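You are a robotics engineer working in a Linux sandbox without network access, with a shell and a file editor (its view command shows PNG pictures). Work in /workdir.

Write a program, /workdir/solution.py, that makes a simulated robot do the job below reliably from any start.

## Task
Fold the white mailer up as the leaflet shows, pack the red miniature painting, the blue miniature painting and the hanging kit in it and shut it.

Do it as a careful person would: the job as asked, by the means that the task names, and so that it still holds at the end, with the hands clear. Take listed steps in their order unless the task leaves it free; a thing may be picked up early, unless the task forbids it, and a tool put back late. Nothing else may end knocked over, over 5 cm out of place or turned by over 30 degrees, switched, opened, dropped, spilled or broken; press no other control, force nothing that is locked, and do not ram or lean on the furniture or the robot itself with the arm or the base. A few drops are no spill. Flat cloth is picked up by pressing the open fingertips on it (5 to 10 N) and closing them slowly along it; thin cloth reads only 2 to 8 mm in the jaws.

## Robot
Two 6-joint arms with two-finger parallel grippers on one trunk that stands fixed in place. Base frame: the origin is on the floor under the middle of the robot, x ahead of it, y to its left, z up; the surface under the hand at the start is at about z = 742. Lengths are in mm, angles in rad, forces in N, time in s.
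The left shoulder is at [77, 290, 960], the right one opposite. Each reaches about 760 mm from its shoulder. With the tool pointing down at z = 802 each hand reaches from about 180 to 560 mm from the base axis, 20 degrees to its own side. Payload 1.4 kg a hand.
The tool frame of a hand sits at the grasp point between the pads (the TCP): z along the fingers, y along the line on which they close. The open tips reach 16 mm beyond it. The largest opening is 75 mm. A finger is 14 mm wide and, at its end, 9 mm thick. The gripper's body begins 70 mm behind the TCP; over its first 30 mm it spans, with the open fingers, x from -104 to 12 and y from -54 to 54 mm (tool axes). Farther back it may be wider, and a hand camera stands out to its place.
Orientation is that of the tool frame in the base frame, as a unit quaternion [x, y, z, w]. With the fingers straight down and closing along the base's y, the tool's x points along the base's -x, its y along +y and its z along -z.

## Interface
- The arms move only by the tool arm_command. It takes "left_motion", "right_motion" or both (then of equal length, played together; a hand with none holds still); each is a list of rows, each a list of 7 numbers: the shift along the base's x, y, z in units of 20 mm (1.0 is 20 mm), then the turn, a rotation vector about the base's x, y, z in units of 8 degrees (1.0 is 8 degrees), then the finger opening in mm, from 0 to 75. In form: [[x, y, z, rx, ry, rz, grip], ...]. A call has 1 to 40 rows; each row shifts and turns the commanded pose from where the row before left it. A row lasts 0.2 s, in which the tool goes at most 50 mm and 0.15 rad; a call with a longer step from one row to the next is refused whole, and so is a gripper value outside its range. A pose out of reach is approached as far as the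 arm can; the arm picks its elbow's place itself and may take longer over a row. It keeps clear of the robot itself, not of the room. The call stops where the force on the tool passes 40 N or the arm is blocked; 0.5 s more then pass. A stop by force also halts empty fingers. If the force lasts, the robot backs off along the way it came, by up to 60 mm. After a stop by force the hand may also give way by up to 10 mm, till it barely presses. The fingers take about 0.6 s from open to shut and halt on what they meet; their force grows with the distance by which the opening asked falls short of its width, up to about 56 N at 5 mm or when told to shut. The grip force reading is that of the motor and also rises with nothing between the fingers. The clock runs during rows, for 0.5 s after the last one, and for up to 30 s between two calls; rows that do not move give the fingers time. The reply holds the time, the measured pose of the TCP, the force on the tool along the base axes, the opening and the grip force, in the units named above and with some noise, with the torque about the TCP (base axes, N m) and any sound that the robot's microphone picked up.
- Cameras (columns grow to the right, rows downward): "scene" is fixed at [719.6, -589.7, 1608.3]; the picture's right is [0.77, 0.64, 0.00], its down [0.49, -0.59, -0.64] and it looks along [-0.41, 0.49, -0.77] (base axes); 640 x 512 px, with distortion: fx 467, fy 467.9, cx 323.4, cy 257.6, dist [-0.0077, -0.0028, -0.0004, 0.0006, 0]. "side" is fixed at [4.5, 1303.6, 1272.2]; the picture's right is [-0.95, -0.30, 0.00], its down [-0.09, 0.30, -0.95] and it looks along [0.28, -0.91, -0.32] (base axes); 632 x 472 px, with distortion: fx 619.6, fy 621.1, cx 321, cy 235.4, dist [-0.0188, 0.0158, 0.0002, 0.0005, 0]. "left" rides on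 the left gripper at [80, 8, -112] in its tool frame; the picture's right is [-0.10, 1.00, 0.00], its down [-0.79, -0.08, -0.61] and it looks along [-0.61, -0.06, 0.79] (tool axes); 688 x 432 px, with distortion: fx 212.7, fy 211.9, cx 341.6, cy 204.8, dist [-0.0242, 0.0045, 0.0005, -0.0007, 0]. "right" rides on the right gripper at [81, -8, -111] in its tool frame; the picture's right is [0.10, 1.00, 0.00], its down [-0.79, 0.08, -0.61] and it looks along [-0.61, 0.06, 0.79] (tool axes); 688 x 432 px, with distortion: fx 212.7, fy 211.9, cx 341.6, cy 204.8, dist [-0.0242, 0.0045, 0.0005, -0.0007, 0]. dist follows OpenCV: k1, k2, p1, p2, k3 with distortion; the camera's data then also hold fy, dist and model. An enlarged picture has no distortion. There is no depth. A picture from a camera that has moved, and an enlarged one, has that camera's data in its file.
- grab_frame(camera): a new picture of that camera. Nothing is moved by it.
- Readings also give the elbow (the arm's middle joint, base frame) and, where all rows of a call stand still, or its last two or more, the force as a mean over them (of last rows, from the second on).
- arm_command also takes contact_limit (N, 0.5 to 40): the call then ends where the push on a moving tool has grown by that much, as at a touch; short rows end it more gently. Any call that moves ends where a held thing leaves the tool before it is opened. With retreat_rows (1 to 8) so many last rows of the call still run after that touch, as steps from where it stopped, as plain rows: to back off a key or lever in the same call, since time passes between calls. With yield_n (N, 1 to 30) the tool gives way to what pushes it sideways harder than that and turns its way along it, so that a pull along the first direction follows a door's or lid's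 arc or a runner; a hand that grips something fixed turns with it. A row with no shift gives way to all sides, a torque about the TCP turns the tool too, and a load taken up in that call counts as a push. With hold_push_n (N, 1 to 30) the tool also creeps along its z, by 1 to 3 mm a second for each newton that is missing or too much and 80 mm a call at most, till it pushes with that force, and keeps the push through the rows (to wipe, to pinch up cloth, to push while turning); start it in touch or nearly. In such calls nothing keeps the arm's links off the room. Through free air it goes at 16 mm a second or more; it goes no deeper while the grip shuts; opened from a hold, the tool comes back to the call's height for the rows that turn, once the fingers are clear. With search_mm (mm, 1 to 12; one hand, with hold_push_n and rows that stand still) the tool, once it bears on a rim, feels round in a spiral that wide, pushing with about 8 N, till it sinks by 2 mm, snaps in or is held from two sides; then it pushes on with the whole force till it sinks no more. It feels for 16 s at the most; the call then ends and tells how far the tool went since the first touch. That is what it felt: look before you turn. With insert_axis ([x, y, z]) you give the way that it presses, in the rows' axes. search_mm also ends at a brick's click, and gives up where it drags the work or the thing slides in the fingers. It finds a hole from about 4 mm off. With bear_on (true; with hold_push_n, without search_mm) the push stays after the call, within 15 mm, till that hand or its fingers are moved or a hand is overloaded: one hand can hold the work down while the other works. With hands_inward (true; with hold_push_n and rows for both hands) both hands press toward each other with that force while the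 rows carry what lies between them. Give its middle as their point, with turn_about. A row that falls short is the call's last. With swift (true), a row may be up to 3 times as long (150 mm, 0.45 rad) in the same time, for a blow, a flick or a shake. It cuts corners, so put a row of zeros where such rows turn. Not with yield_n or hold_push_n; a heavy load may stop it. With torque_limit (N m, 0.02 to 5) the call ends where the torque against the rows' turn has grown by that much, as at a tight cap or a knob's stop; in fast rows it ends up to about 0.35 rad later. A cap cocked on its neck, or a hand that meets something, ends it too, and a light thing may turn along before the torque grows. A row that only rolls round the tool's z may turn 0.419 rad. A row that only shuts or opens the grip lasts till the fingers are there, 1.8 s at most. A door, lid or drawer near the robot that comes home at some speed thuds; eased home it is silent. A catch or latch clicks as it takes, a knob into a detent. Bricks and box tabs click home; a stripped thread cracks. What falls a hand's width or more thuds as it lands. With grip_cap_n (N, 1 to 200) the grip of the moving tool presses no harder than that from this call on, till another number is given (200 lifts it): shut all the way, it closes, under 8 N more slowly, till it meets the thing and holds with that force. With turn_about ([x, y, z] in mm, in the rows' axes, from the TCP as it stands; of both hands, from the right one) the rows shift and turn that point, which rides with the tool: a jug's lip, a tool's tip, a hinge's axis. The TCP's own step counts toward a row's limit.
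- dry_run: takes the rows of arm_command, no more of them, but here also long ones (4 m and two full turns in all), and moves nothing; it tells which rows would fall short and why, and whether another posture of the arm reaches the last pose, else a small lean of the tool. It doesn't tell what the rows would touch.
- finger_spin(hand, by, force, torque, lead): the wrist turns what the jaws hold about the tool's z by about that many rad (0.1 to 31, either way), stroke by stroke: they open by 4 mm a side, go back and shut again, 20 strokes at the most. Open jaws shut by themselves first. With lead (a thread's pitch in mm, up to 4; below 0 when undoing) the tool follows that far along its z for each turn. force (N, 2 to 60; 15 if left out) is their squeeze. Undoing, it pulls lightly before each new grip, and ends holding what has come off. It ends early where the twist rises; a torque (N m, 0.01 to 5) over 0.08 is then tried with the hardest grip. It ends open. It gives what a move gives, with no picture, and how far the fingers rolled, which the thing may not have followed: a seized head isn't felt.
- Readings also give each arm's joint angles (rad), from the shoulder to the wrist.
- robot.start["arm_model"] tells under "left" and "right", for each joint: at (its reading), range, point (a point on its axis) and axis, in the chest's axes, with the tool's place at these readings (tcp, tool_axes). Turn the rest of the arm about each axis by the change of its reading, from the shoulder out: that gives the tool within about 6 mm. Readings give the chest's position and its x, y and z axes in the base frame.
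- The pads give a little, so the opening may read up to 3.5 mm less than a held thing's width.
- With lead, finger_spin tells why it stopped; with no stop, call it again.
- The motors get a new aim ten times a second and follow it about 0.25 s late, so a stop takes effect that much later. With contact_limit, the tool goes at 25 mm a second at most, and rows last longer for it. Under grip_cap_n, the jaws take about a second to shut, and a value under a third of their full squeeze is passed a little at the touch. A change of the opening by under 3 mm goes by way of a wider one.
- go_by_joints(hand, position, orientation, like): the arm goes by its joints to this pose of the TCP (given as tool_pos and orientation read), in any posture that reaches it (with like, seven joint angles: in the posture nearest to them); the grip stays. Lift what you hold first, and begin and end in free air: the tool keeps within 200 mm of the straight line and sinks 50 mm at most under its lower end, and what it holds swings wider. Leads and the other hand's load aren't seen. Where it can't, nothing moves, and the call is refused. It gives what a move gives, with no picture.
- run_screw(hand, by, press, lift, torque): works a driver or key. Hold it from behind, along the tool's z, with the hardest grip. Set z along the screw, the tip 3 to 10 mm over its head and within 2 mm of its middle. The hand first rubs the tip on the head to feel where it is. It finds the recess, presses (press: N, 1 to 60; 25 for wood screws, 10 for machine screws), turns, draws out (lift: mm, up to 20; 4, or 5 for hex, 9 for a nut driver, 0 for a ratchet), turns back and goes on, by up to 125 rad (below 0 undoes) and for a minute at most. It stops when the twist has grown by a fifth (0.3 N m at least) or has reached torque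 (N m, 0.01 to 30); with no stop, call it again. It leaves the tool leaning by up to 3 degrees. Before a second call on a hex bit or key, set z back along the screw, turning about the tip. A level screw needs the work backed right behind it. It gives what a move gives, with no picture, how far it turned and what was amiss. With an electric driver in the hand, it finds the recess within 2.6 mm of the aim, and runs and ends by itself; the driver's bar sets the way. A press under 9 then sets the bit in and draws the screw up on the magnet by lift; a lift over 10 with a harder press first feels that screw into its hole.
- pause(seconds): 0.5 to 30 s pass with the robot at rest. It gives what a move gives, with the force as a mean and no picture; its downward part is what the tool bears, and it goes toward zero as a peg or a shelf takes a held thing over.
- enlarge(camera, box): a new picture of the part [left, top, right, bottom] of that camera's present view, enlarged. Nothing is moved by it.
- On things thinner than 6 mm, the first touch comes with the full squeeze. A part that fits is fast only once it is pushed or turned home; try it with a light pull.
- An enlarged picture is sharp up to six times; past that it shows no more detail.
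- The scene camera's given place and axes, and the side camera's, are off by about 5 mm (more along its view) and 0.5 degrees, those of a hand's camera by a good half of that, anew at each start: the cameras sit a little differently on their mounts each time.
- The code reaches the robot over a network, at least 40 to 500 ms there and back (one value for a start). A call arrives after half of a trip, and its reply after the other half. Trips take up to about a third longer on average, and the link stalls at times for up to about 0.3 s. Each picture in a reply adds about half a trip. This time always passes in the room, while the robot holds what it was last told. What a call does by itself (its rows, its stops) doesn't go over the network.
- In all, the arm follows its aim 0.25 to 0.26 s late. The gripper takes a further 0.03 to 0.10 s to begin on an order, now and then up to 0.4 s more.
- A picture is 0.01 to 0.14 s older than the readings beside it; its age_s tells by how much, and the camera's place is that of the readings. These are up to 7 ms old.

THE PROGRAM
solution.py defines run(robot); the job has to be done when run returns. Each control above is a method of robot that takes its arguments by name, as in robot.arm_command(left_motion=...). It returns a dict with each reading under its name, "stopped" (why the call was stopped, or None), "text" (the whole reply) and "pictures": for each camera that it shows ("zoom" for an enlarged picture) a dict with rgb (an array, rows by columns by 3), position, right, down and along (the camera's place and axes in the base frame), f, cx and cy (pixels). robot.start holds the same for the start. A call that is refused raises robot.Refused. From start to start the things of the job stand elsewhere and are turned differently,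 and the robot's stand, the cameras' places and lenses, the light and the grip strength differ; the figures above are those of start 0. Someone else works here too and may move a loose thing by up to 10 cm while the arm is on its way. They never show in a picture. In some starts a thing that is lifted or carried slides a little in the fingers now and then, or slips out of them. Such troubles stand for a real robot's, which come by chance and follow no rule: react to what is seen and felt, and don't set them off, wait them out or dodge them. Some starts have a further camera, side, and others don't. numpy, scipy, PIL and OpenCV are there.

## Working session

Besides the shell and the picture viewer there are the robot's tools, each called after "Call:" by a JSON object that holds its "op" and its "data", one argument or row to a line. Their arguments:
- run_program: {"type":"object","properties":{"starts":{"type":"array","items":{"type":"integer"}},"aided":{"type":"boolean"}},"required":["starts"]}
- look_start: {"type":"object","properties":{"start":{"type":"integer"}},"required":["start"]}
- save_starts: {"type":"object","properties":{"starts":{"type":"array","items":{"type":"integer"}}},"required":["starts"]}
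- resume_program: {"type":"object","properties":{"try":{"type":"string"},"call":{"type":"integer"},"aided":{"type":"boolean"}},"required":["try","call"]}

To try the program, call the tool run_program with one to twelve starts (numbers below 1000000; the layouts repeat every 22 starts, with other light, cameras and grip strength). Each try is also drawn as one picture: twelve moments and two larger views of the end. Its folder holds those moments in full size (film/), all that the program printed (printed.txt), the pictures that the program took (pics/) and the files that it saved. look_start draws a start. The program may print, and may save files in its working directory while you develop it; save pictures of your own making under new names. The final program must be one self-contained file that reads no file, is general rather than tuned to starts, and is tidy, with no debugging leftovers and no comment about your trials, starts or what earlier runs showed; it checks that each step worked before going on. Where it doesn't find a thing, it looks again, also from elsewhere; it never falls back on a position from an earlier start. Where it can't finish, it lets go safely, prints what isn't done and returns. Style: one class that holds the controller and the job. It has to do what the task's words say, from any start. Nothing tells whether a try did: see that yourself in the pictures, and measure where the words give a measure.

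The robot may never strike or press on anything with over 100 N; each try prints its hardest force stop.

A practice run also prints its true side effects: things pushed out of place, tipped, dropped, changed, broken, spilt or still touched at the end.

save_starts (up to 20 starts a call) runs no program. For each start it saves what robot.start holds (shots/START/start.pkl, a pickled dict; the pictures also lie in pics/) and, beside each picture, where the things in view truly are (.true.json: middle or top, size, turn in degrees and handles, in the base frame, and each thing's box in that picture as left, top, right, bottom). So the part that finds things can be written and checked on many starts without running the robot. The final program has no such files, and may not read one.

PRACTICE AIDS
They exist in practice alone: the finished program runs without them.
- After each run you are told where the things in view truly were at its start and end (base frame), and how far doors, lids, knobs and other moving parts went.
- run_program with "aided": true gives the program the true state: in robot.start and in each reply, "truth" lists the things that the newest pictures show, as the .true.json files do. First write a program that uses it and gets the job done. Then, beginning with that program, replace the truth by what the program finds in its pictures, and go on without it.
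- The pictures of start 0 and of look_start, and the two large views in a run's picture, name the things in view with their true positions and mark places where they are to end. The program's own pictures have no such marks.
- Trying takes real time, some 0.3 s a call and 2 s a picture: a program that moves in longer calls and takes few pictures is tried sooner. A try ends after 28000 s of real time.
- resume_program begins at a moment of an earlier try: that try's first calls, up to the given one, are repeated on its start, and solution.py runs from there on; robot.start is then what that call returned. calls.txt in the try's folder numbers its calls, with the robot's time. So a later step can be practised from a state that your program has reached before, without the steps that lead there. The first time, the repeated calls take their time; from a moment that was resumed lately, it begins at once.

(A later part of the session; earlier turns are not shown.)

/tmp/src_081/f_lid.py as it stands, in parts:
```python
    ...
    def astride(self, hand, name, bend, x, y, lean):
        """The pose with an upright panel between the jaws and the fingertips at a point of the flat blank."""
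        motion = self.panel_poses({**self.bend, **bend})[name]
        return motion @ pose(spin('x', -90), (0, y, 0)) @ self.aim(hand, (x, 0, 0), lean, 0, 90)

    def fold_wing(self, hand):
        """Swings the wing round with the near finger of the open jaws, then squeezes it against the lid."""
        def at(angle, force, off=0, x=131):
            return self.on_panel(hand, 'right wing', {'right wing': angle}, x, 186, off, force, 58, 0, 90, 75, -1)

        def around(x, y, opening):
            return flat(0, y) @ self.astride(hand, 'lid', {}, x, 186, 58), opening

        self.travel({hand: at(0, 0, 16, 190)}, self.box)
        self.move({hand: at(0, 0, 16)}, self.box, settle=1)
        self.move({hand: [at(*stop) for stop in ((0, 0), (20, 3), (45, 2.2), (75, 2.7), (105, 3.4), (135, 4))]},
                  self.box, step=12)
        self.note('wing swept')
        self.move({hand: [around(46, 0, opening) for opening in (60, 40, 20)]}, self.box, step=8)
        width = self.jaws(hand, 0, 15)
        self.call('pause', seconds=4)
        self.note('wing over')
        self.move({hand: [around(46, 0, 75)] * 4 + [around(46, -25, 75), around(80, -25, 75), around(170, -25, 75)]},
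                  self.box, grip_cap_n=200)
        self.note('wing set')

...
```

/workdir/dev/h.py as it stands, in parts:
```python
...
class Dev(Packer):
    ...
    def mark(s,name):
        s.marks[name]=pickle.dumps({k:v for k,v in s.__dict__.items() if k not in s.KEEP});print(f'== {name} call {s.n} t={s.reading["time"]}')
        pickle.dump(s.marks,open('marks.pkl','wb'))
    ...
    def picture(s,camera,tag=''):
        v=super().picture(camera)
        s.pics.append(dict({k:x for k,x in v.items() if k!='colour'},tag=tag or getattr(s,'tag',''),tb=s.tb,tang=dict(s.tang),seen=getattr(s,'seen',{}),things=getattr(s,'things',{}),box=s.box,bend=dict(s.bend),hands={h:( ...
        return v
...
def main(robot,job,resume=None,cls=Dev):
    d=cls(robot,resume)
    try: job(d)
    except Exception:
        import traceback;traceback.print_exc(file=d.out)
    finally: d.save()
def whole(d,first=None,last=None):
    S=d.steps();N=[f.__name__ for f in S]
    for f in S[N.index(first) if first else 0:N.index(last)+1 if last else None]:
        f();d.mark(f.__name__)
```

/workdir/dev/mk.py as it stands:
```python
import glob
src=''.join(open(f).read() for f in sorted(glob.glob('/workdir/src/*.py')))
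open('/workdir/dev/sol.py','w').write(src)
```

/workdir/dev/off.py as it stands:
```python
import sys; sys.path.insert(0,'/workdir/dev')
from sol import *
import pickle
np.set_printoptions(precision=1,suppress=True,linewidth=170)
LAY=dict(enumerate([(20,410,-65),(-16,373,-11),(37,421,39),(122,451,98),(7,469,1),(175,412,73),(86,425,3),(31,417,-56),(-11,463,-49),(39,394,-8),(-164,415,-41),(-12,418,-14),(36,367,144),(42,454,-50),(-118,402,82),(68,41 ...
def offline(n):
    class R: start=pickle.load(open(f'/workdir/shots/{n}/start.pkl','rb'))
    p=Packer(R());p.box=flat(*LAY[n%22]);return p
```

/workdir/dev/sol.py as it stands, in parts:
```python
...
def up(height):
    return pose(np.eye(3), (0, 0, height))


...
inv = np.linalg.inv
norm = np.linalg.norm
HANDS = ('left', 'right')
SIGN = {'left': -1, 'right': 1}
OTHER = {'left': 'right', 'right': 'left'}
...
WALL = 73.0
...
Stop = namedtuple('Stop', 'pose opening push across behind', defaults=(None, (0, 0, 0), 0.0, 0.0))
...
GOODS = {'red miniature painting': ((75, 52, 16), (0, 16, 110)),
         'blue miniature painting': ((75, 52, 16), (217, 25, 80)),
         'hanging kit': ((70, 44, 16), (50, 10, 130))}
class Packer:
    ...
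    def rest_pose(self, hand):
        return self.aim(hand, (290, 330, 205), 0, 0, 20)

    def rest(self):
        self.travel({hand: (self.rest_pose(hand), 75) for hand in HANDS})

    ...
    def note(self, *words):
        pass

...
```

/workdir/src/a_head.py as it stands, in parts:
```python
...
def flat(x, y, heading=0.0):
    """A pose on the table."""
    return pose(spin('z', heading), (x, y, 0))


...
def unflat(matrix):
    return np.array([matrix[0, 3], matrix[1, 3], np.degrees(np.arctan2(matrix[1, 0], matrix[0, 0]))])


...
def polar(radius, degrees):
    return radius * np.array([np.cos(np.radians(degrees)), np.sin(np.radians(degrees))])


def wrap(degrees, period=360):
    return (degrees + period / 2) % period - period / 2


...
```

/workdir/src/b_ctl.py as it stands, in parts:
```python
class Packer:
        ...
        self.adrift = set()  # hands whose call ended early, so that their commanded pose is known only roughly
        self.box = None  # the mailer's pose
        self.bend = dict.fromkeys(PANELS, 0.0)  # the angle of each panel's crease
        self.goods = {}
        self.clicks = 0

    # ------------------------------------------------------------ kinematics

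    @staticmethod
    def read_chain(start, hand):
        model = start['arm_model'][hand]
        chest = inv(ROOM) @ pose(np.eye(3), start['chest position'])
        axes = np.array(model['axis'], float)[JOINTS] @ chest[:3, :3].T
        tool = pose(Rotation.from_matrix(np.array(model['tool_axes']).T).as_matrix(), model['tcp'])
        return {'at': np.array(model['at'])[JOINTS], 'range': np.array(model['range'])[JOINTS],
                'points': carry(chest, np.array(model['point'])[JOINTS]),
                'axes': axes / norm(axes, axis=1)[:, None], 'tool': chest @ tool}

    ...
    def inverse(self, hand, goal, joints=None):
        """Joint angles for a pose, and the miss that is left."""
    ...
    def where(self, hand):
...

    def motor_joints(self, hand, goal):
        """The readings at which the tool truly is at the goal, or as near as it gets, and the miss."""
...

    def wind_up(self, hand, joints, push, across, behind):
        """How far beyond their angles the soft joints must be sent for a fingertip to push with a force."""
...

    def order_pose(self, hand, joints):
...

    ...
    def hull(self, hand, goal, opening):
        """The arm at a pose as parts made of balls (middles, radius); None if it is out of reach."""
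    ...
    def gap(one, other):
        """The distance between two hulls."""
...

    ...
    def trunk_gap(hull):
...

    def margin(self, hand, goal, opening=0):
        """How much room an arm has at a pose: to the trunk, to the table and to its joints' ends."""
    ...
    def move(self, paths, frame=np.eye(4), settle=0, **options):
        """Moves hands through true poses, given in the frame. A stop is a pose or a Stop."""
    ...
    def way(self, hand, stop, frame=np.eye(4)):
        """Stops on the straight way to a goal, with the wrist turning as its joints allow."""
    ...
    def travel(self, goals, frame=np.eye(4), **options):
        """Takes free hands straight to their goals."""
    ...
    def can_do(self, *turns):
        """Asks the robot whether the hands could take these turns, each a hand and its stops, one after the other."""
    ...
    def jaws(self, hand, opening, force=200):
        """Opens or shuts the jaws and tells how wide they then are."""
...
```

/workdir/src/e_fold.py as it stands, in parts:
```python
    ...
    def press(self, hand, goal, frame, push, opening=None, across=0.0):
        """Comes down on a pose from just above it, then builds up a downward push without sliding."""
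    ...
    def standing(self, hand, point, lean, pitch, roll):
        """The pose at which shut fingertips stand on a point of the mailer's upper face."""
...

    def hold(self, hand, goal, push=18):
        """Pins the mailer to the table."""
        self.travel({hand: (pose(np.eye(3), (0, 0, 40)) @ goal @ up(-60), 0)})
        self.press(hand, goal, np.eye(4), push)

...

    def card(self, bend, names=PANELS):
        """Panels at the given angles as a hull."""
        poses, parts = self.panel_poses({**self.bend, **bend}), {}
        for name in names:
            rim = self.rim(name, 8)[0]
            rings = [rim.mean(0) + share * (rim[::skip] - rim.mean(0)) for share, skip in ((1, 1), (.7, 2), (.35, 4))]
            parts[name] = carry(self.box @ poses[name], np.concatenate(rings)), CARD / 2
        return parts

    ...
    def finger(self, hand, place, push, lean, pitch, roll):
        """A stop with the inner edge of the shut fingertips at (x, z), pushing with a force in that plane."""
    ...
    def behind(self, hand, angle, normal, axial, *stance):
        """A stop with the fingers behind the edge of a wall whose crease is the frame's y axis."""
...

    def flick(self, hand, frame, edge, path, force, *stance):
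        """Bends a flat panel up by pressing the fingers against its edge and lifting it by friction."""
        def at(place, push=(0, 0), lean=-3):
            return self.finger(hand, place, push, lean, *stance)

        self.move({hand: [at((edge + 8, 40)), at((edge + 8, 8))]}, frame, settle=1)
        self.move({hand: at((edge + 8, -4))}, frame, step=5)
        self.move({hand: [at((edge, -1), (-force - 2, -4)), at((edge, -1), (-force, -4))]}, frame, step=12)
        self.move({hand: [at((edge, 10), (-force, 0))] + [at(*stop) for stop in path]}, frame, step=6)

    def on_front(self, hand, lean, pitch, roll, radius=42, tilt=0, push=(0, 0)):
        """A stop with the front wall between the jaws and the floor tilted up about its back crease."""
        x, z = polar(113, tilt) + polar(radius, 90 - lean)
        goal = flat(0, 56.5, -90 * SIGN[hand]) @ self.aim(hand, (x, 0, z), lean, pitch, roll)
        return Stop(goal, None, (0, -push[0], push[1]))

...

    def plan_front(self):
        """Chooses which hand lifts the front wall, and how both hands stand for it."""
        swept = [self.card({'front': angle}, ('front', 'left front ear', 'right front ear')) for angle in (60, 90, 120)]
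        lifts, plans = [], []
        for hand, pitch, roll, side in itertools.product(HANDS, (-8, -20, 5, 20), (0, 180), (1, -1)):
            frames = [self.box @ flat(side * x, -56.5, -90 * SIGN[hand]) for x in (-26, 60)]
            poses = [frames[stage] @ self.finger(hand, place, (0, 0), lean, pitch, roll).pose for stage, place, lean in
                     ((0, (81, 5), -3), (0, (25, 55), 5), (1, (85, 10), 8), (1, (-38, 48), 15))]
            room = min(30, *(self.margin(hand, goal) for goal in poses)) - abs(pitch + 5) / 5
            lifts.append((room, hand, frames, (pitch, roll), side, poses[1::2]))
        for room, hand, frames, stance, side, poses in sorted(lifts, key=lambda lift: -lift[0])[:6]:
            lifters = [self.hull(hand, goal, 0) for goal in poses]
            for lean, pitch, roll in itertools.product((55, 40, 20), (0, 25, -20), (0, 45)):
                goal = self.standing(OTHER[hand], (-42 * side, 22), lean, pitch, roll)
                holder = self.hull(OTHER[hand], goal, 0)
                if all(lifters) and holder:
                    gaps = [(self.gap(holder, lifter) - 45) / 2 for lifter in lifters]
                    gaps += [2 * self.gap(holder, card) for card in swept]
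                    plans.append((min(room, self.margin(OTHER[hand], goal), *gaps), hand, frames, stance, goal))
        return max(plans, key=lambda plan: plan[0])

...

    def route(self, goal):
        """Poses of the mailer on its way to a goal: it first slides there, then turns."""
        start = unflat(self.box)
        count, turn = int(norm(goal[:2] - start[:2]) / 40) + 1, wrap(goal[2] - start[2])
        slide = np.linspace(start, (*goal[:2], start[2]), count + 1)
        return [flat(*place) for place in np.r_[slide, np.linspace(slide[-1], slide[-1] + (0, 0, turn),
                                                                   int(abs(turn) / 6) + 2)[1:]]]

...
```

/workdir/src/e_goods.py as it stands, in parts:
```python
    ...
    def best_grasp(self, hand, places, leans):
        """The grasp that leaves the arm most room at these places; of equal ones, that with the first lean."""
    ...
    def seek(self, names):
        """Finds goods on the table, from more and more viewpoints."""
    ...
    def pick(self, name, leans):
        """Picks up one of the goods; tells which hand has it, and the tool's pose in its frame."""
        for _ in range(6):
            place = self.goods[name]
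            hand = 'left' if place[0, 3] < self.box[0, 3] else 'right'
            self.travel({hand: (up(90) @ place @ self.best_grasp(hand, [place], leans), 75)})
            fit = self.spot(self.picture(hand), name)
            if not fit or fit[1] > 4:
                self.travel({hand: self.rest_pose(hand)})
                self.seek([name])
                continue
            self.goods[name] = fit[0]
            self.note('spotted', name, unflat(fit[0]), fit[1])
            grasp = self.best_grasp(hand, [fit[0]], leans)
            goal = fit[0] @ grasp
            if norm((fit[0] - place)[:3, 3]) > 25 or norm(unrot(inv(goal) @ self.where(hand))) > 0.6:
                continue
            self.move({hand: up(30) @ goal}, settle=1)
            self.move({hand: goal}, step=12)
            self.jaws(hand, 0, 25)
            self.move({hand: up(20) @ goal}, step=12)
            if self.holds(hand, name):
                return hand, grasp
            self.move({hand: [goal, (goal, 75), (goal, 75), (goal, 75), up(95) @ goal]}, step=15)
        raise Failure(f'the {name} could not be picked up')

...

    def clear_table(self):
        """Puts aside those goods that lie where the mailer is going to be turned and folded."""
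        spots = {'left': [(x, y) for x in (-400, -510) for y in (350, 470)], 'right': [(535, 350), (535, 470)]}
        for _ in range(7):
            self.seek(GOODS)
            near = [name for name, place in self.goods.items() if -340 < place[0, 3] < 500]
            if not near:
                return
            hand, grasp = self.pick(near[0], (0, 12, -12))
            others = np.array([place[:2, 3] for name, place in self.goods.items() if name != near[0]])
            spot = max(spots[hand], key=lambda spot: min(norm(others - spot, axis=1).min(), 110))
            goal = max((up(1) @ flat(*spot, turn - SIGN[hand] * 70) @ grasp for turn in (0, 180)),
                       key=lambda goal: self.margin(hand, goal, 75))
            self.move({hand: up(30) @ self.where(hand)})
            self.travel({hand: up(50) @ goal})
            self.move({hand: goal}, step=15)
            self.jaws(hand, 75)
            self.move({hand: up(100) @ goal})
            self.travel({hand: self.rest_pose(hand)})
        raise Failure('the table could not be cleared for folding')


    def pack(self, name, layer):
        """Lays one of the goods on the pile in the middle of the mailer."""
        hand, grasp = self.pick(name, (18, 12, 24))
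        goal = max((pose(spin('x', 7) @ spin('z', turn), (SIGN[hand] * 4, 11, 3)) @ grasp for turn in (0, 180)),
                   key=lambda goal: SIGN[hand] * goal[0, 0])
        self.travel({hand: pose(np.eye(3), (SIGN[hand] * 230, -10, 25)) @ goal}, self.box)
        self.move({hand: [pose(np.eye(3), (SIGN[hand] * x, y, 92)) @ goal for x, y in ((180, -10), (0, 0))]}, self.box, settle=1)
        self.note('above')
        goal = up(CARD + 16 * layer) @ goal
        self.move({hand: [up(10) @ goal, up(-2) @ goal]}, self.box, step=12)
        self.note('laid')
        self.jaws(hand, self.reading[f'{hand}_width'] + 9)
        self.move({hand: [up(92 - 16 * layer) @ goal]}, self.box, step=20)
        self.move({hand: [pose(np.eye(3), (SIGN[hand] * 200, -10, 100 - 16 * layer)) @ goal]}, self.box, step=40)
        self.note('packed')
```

```bash
cd /workdir; python3 - <<'EOF'
p='src/e_fold.py';s=open(p).read()
a=s.index('    def hold(self');b=s.index('    def card(self')
s=s[:a]+'''    def pinning(self, hand, goal):
        """A place above a standing pose, and the stop that presses there as hard as the soft wrist allows."""
        joints = self.motor_joints(hand, goal)[0]
        sag = norm((self.order_pose(hand, joints + self.wind_up(hand, joints, (0, 0, -15), 0, 0)) - goal)[:3, 3]) / 15
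        return up(50) @ goal @ up(-35), Stop(goal, None, (0, 0, -min(24, 115 / sag)))

'''+s[b:]
a=s.index('    def flick(self');b=s.index('    def on_front(self')
s=s[:a]+s[b:]
a=s.index('    def plan_front(self');b=s.index('    def route(self')
s=s[:a]+'''    def lifting(self, hand, side, *stance):
        """The moves that flick the front wall up by friction on its edge, and those that then bend it over."""
        def at(x, z, lean=-3, push=(0, 0)):
            return self.finger(hand, (x, z), push, lean, *stance)

        def placed(along, stops):
            frame = self.box @ flat(side * along, -56.5, -90 * SIGN[hand])
            return [stop._replace(pose=frame @ stop.pose, push=frame[:3, :3] @ stop.push) for stop in stops]

        flick = placed(-26, [at(81, 60), at(81, 8), at(81, -4), at(73, -1, -3, (-8.5, -4)), at(73, -1, -3, (-6.5, -4)),
                             at(73, 10, -3, (-6.5, 0))]
                       + [at(*polar(WALL, angle), lean, polar(normal, angle + 90) - polar(6, angle))
                          for angle, normal, lean in ((25, 1.7, 0), (52, 2.7, 5))] + [at(66, 38, 5), at(85, 25, 8)])
        stroke = placed(60, [at(85, 60, 8), at(85, 25, 8), at(82, 8, 8)] + [self.behind(hand, *stop, *stance) for stop in (
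            (22, 0, 3, 8), (45, 2.4, 3, 10), (70, 3.4, 1, 12), (95, 5, 1, 15), (108, 6, 2, 15), (85, 2, 0, 15),
            (50, 0, 0, 12))] + [at(60, 110, 8)])
        return flick, stroke

    def plan_front(self):
        """Ways to lift the front wall, best first: the hand that does it, its moves, and where the other stands."""
        swept = [self.card({'front': angle}, ('front', 'left front ear', 'right front ear')) for angle in (60, 90, 120)]
        lifts, plans = [], []
        for hand, pitch, roll, side in itertools.product(HANDS, (-8, -20, 5, 20), (0, 180), (1, -1)):
            flick, stroke = self.lifting(hand, side, pitch, roll)
            keys = [flick[1], flick[7], stroke[2], stroke[7]]
            room = min(30, *(self.margin(hand, stop.pose) for stop in keys)) - abs(pitch + 5) / 5
            lifts.append((room, hand, side, flick, stroke))
        for room, hand, side, flick, stroke in sorted(lifts, key=lambda lift: -lift[0])[:8]:
            lifters = [self.hull(hand, self.wound(hand, stop), 0) for stop in (flick[4], flick[7], stroke[7])]
            for lean, pitch, roll in itertools.product((55, 40, 20), (0, 25, -20), (0, 45)):
                goal = self.standing(OTHER[hand], (-42 * side, 22), lean, pitch, roll)
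                above, pin = self.pinning(OTHER[hand], goal)
                holders = [self.hull(OTHER[hand], place, 0) for place in (goal, self.wound(OTHER[hand], pin))]
                if all(lifters) and all(holders):
                    gaps = [(self.gap(holder, lifter) - 45) / 2 for lifter in lifters for holder in holders]
                    gaps += [2 * self.gap(holders[0], card) for card in swept] + [self.trunk_gap(holders[1]) - 10]
                    gaps += [self.margin(OTHER[hand], place) for place in (goal, above)]
                    plans.append((min(room, *gaps) - pin.push[2], hand, flick, stroke, above, pin))
        return sorted(plans, key=lambda plan: -plan[0])

    def raise_front(self):
        """Lifts the front wall off the table and creases it, so that the mailer can be held by it."""
        for room, hand, flick, stroke, above, pin in self.plan_front():
            holder = OTHER[hand]
            if self.can_do((holder, self.way(holder, above) + [pin.pose, pin]),
                           (hand, self.way(hand, flick[0]) + flick[1:] + stroke)):
                break
            self.note('refused', room, hand)
        else:
            raise Failure('the front wall is out of reach')
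        self.note('plan', room, hand, pin.push)
        self.travel({holder: (above, 0)})
        self.press(holder, pin.pose, np.eye(4), -pin.push[2])
        if self.bend['front'] < 12:
            self.travel({hand: flick[0]})
            self.move({hand: flick[1]}, settle=1)
            for first, last, step in ((2, 3, 5), (3, 5, 12), (5, 8, 6), (8, 10, 15)):
                self.move({hand: flick[first:last]}, step=step)
            self.note('flicked')
        else:
            self.travel({hand: stroke[0]})
        self.move({hand: stroke[1:3]}, step=20)
        self.move({hand: stroke[3:8]}, step=12)
        self.note('stroked')
        self.move({hand: stroke[8:]}, step=20)
        self.move({holder: [pin.pose, up(12) @ pin.pose, above]})
        self.rest()
        self.bend['front'] = 55

'''+s[b:]
open(p,'w').write(s)
p='src/b_ctl.py';s=open(p).read()
s=s.replace('''    @staticmethod
    def aim(''','''    def wound(self, hand, stop):
        """The pose that a hand is sent to for a stop."""
        joints = self.inverse(hand, stop.pose)[0]
        return self.order_pose(hand, joints + self.wind_up(hand, joints, stop.push, stop.across, stop.behind))

    @staticmethod
    def aim(''')
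open(p,'w').write(s)
EOF
cd dev; python3 mk.py; cat > t29.py <<'EOF'
from off import *
import time
for n in range(22):
    p=offline(n);t=time.time();P=p.plan_front()
    print(n,LAY[n],f'{time.time()-t:.0f}s',len(P),[(round(x[0]+x[5].push[2]),x[1][0],round(-x[5].push[2])) for x in P[:4]])
EOF
python3 t29.py
```

```text
0 (20, 410, -65) 16s 132 [(26, 'l', 24), (23, 'l', 24), (26, 'l', 19), (23, 'l', 19)]
1 (-16, 373, -11) 12s 144 [(-8, 'l', 24), (-8, 'l', 24), (-8, 'l', 24), (-8, 'l', 24)]
2 (37, 421, 39) 17s 131 [(25, 'r', 23), (17, 'r', 23), (16, 'r', 24), (15, 'r', 24)]
3 (122, 451, 98) 22s 108 [(18, 'r', 16), (15, 'r', 16), (15, 'r', 16), (15, 'r', 13)]
4 (7, 469, 1) 15s 90 [(-10, 'r', 22), (-9, 'r', 20), (-11, 'l', 23), (-10, 'l', 21)]
5 (175, 412, 73) 19s 104 [(26, 'r', 13), (17, 'r', 17), (21, 'r', 13), (15, 'r', 17)]
6 (86, 425, 3) 20s 114 [(10, 'r', 20), (-3, 'l', 24), (-1, 'r', 20), (-5, 'l', 24)]
7 (31, 417, -56) 18s 132 [(26, 'l', 24), (21, 'l', 24), (25, 'l', 19), (15, 'l', 24)]
8 (-11, 463, -49) 20s 104 [(26, 'l', 23), (20, 'l', 23), (24, 'l', 17), (15, 'l', 22)]
9 (39, 394, -8) 15s 134 [(11, 'l', 24), (11, 'l', 24), (10, 'l', 24), (9, 'l', 24)]
10 (-164, 415, -41) 26s 88 [(27, 'l', 17), (21, 'l', 17), (22, 'l', 13), (15, 'l', 19)]
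11 (-12, 418, -14) 18s 136 [(15, 'l', 24), (15, 'l', 24), (11, 'l', 24), (10, 'l', 24)]
12 (36, 367, 144) 18s 144 [(9, 'r', 17), (2, 'r', 24), (8, 'r', 17), (2, 'r', 17)]
13 (42, 454, -50) 25s 112 [(20, 'l', 24), (15, 'l', 24), (15, 'l', 24), (13, 'l', 24)]
14 (-118, 402, 82) 21s 122 [(15, 'r', 24), (15, 'r', 24), (15, 'r', 24), (13, 'r', 24)]
15 (68, 415, 22) 21s 120 [(21, 'r', 24), (19, 'r', 24), (18, 'r', 21), (14, 'r', 24)]
16 (49, 402, -45) 18s 138 [(25, 'l', 24), (22, 'l', 21), (18, 'l', 24), (15, 'l', 24)]
17 (-80, 456, 61) 23s 112 [(22, 'r', 24), (21, 'r', 21), (16, 'r', 24), (15, 'r', 24)]
18 (-9, 413, 5) 20s 131 [(11, 'r', 24), (8, 'r', 24), (7, 'r', 24), (6, 'l', 23)]
19 (56, 489, -34) 27s 86 [(16, 'l', 24), (15, 'l', 22), (15, 'l', 22), (12, 'l', 24)]
20 (53, 463, -29) 23s 100 [(24, 'l', 24), (15, 'l', 24), (15, 'l', 23), (15, 'l', 23)]
21 (56, 391, 14) 16s 144 [(13, 'r', 24), (13, 'r', 23), (12, 'r', 24), (13, 'r', 23)]
```

```bash
cd /workdir; python3 - <<'EOF'
p='src/e_goods.py';s=open(p).read()
a=s.index('    def clear_table(self');b=s.index('    def pack(self')
s=s[:a]+'''    def parking(self, hand, name, grasp):
        """The tool's pose for laying one of the goods on a free part of the table, well to the side."""
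        others = np.array([place[:2, 3] for other, place in self.goods.items() if other != name])
        card = np.concatenate([points[:, :2] for points, _ in self.card({}).values()])
        choices = []
        for spot in itertools.product((-400, -460, -520, -580) if hand == 'left' else (535, 580), range(320, 521, 50)):
            free = min(15, norm(others - spot, axis=1).min() - 105, norm(card - spot, axis=1).min() - 80)
            for turn in (0, 180):
                goal = up(1) @ flat(*spot, turn - SIGN[hand] * 70) @ grasp
                choices.append((min(free, self.margin(hand, goal, 75), self.margin(hand, up(90) @ goal, 75)), goal))
        return max(choices, key=lambda choice: choice[0])[1]

    def clear_table(self):
        """Puts aside those goods that lie where the mailer is going to be turned and folded."""
        for _ in range(7):
            self.seek(GOODS)
            near = [name for name, place in self.goods.items() if -340 < place[0, 3] < 500]
            if not near:
                return
            hand, grasp = self.pick(near[0], (0, 12, -12))
            goal = self.parking(hand, near[0], grasp)
            self.move({hand: up(30) @ self.where(hand)})
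            self.travel({hand: up(50) @ goal})
            self.move({hand: goal}, step=15)
            self.jaws(hand, 75)
            self.move({hand: up(90) @ goal})
            self.travel({hand: self.rest_pose(hand)})
        raise Failure('the table could not be cleared for folding')

'''+s[b:]
open(p,'w').write(s)
p='src/f_lid.py';s=open(p).read()
s=s.replace('''    def fold_wing(self''','''    def crease_wing(self, hand):
        """Breaks the wing's crease by turning it in the jaws."""
        def at(angle, back=0):
            return self.astride(hand, f'{hand} wing', {f'{hand} wing': angle}, 112, 186, 55) @ up(-back)

        self.travel({hand: (at(0, 75), 60)}, self.box)
        self.move({hand: at(0)}, self.box, settle=1)
        self.jaws(hand, 0, 20)
        self.move({hand: [at(25), at(52), at(52), at(24)]}, self.box, turn=.1)
        self.move({hand: [(at(24), 60), at(24), at(24), at(24, 75)]}, self.box, grip_cap_n=200)
        self.bend[f'{hand} wing'] = 20
        self.note('wing creased')

    def fold_wing(self''')
s=s.replace('''        self.travel({hand: at(0, 0, 16, 190)}, self.box)
        self.move({hand: at(0, 0, 16)}, self.box, settle=1)
        self.move({hand: [at(*stop) for stop in ((0, 0), (20, 3), (45, 2.2), (75, 2.7), (105, 3.4), (135, 4))]},
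                  self.box, step=12)
''','''        if self.bend[f'{hand} wing'] < 12:
            self.crease_wing(hand)
        start = self.bend[f'{hand} wing']
        self.travel({hand: at(start, 0, 18, 190)}, self.box)
        self.move({hand: at(start, 0, 18)}, self.box, settle=1)
        self.move({hand: [at(start, 0)] + [at(*stop) for stop in ((45, 1.8), (75, 2.7), (105, 3.4), (135, 4))
                                           if stop[0] > start]}, self.box, step=12)
''')
open(p,'w').write(s)
EOF
cat > solution.py <<'EOF'
import sys; sys.path.insert(0,'/workdir/dev')
from h import *
def run(robot): main(robot,job,('081_start19','packed'))
def job(d):
    d.bend.update({'back':86,'front':90,'lid':0,'left wing':0,'right wing':0,'flap':0});d.box=flat(0,388)
    whole(d,'right_wing')
EOF
cd dev; python3 mk.py; python3 dry.py; grep -n "spotted\|look" ../runs/081_start*/log.txt | grep -v "F=" | cut -c1-170 | head -70
```

```text
dry ok, seconds 136
../runs/081_start0/log.txt:2:    #25 look | dM [ 0. -0. -0.] 
../runs/081_start0/log.txt:3:   spotted red miniature painting [-297.3  294.2  143.5] 0.87
../runs/081_start0/log.txt:4:   spotted blue miniature painting [-177.8  357.8   93.6] 1.16
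../runs/081_start0/log.txt:5:   spotted hanging kit [401.5 250.7  95.3] 0.31
../runs/081_start0/log.txt:143:   spotted red miniature painting [-398.   351.    69.9] 0.94
../runs/081_start0/log.txt:150:   spotted blue miniature painting [-401.4  469.2   71.9] 1.36
../runs/081_start0/log.txt:157:   spotted hanging kit [532.  351.5 109.6] 0.46
../runs/081_start10/log.txt:2:    #25 look | dM [-0.  0. -0.] 
../runs/081_start10/log.txt:3:   spotted blue miniature painting [-302.1  250.8    1.9] 1.0
../runs/081_start10/log.txt:4:   spotted hanging kit [137.3 317.3 150.6] 0.62
../runs/081_start12/log.txt:2:    #25 look | dM [-0.  0. -0.] 
../runs/081_start12/log.txt:3:   spotted red miniature painting [-244.2  361.8    4. ] 0.32
../runs/081_start12/log.txt:4:   spotted blue miniature painting [-281.3  249.2   38.9] 0.92
../runs/081_start14/log.txt:2:    #25 look | dM [ 0.  0. -0.] 
../runs/081_start14/log.txt:3:   spotted red miniature painting [-320.5  229.5  142. ] 0.35
../runs/081_start14/log.txt:4:   spotted hanging kit [ 91.3 535.4 -15.6] 1.0
../runs/081_start14/log.txt:149:   spotted red miniature painting [ 50.2 603.9  57.1] 0.34
../runs/081_start19/log.txt:2:    #25 look | dM [ 0.  0. -0.] 
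../runs/081_start19/log.txt:3:   spotted red miniature painting [-188.2  434.3   64.4] 0.42
../runs/081_start19/log.txt:4:   spotted blue miniature painting [-302.2  515.7   98.4] 0.96
../runs/081_start19/log.txt:5:   spotted blue miniature painting [-302.1  517.    98.1] 0.9
../runs/081_start19/log.txt:6:   spotted hanging kit [376.8 422.8  12.3] 0.73
../runs/081_start19/log.txt:144:   spotted red miniature painting [-399.3  350.    70.3] 0.77
../runs/081_start19/log.txt:145:   spotted red miniature painting [-399.3  349.6   70.5] 0.73
../runs/081_start19/log.txt:152:   spotted blue miniature painting [-509.8  351.4   71.7] 1.5
../runs/081_start19/log.txt:159:   spotted hanging kit [535.1 350.3 109.4] 0.84
../runs/081_start2/log.txt:2:    #25 look | dM [-0. -0. -0.] 
../runs/081_start2/log.txt:3:   spotted blue miniature painting [-256.   393.8   33.3] 0.72
../runs/081_start2/log.txt:4:   spotted hanging kit [298.9 401.4 153.9] 0.87
../runs/081_start2/log.txt:5:   spotted hanging kit [300.  402.4 153.5] 0.95
../runs/081_start2/log.txt:6:   spotted hanging kit [299.4 401.6 153.7] 0.71
../runs/081_start2/log.txt:7:   spotted hanging kit [299.7 402.1 153.3] 0.85
../runs/081_start2/log.txt:8:   spotted hanging kit [299.1 401.7 153.5] 0.75
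../runs/081_start2/log.txt:122:   spotted red miniature painting [-442.2  354.3   62.6] 0.4
../runs/081_start2/log.txt:129:   spotted blue miniature painting [-400.8  469.2   70.2] 0.77
../runs/081_start2/log.txt:136:   spotted hanging kit [532.3 348.5 109.6] 0.87
../runs/081_start3/log.txt:2:    #25 look | dM [0. 0. 0.] 
../runs/081_start3/log.txt:3:   spotted blue miniature painting [-260.7  378.    85.3] 1.61
../runs/081_start3/log.txt:4:   spotted blue miniature painting [-259.7  378.    85. ] 1.46
../runs/081_start3/log.txt:5:   spotted hanging kit [253.  258.  -12.5] 0.85
../runs/081_start3/log.txt:139:   spotted red miniature painting [-348.3  509.9  -14. ] 1.31
../runs/081_start3/log.txt:140:   spotted red miniature painting [-346.6  511.1  -15.5] 1.0
../runs/081_start3/log.txt:147:   spotted blue miniature painting [-397.9  349.1   74.3] 2.2
../runs/081_start3/log.txt:148:   spotted blue miniature painting [-397.8  349.6   73.4] 1.92
../runs/081_start3/log.txt:155:   spotted hanging kit [532.9 349.6 109.6] 0.64
../runs/081_start6/log.txt:2:    #25 look | dM [0. 0. 0.] 
../runs/081_start6/log.txt:3:   spotted red miniature painting [-334.4  451.7  154.1] 0.65
../runs/081_start6/log.txt:4:   spotted red miniature painting [-259.4  443.3  -13.1] 3.07
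../runs/081_start6/log.txt:5:   spotted red miniature painting [-258.5  442.2  -18.3] 0.44
../runs/081_start6/log.txt:6:   spotted blue miniature painting [-283.1  332.6   88. ] 1.4
../runs/081_start6/log.txt:7:   spotted hanging kit [189.5 240.1  20.1] 1.18
```

```bash
cd /workdir; sed -n 1,12p runs/081_start2/log.txt | cut -c1-150; sed -n 38,80p runs/081_start2/calls.txt | cut -c1-150; cat runs/081_start6/printed.txt | head; ls runs/081_start6
```

```text
   calibrated 18 [1.7 2.  2.1 2.8 1.3 3.5 3.  2.9 2.2 2.  2.8 1.8 2.2 1.3 3.  2.2 3.6 2.4] [ 0.2  0.1 -0.  -0.1  0.1  0.1] [ 0.1 -0.1 -0.2  0.4  0.   
    #25 look | dM [-0. -0. -0.] 
   spotted blue miniature painting [-256.   393.8   33.3] 0.72
   spotted hanging kit [298.9 401.4 153.9] 0.87
   spotted hanging kit [300.  402.4 153.5] 0.95
   spotted hanging kit [299.4 401.6 153.7] 0.71
   spotted hanging kit [299.7 402.1 153.3] 0.85
   spotted hanging kit [299.1 401.7 153.5] 0.75
== ready call 85 t=134.2
   plan 23.26 right (-20, 0)
[165] flicked l:[-46.5  23.6   0.6] l32 p-22 F[ 1.4 -0.  21.4] w0.0 r:[ -22.7 -117.7   47.1] l18 p3 F[-0.6 -6.1 -2. ] w0.0
    #41 flicked F=39 | dM [ 0.6  0.8 -0. ] 
38 69.0 s enlarge
39 69.1 s grab_frame
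40 69.2 s enlarge
41 71.3 s arm_command
42 71.4 s enlarge
43 71.5 s grab_frame
44 71.7 s grab_frame
45 71.9 s grab_frame
46 74.2 s arm_command
47 74.3 s grab_frame
48 75.6 s arm_command
49 76.4 s arm_command
50 77.6 s arm_command
51 80.2 s arm_command
52 81.4 s arm_command
53 82.5 s arm_command
54 84.5 s arm_command
55 86.0 s arm_command
56 87.2 s arm_command
57 88.6 s arm_command
58 90.2 s arm_command
59 90.3 s grab_frame
60 90.4 s grab_frame
61 90.6 s grab_frame
62 93.2 s arm_command
63 93.3 s grab_frame
64 99.4 s arm_command
65 99.5 s grab_frame
66 105.6 s arm_command
67 105.7 s grab_frame
68 111.7 s arm_command
69 111.8 s grab_frame
70 117.8 s arm_command
71 117.9 s grab_frame
72 119.3 s arm_command
73 120.2 s arm_command
74 121.4 s arm_command
75 124.0 s arm_command
76 125.3 s arm_command
77 126.3 s arm_command
78 128.2 s arm_command
79 129.6 s arm_command
80 130.8 s arm_command
calls.txt
data.pkl
film
film.png
log.txt
marks.pkl
pics
printed.txt
solution.py
```

```bash
cd /workdir; python3 - <<'EOF'
p='src/e_goods.py';s=open(p).read()
old=s[s.index("            self.travel({hand: (up(90) @ place @ self.best_grasp"):s.index("            self.move({hand: up(30) @ goal}, settle=1)")]
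new='''            grasp = self.best_grasp(hand, [place], leans)
            self.travel({hand: (up(90) @ place @ grasp, 75)})
            fit = self.spot(self.picture(hand), name)
            if not fit or fit[1] > 4:
                self.travel({hand: self.rest_pose(hand)})
                self.seek([name])
                continue
            x, y, turn = unflat(inv(place) @ fit[0])
            self.goods[name] = place @ flat(x, y, wrap(turn, 180))
            self.note('spotted', name, unflat(fit[0]), fit[1])
            goal = self.goods[name] @ grasp
            if np.hypot(x, y) > 25 or abs(wrap(turn, 180)) > 25:
                continue
'''
s=s.replace(old,new);open(p,'w').write(s)
p='dev/h.py';s=open(p).read()
s=s.replace("        f();d.mark(f.__name__)","""        f();d.mark(f.__name__)
        need={'front':{'front':35},'walls':{'front':75,'back':72},'right_end':{'right outer':84,'right inner':75,'right top':75},'left_end':{'left outer':84,'left inner':75,'left top':75},'right_wing':{'right wing':80},'creased':{'left wing':80,'flap':40}}.get(f.__name__,{})
        if not getattr(d,'DRY',0) and any(d.tang.get(k,0)<v for k,v in need.items()): print('ABORT',f.__name__);return""")
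open(p,'w').write(s)
EOF
cat > solution.py <<'EOF'
import sys; sys.path.insert(0,'/workdir/dev')
from h import *
def run(robot): main(robot,job)
def job(d):
    d.DATA=1;d.K=dict(X=(0,0,50),size=480)
    whole(d)
EOF
cd dev; python3 mk.py
```

```text
(no output)
```

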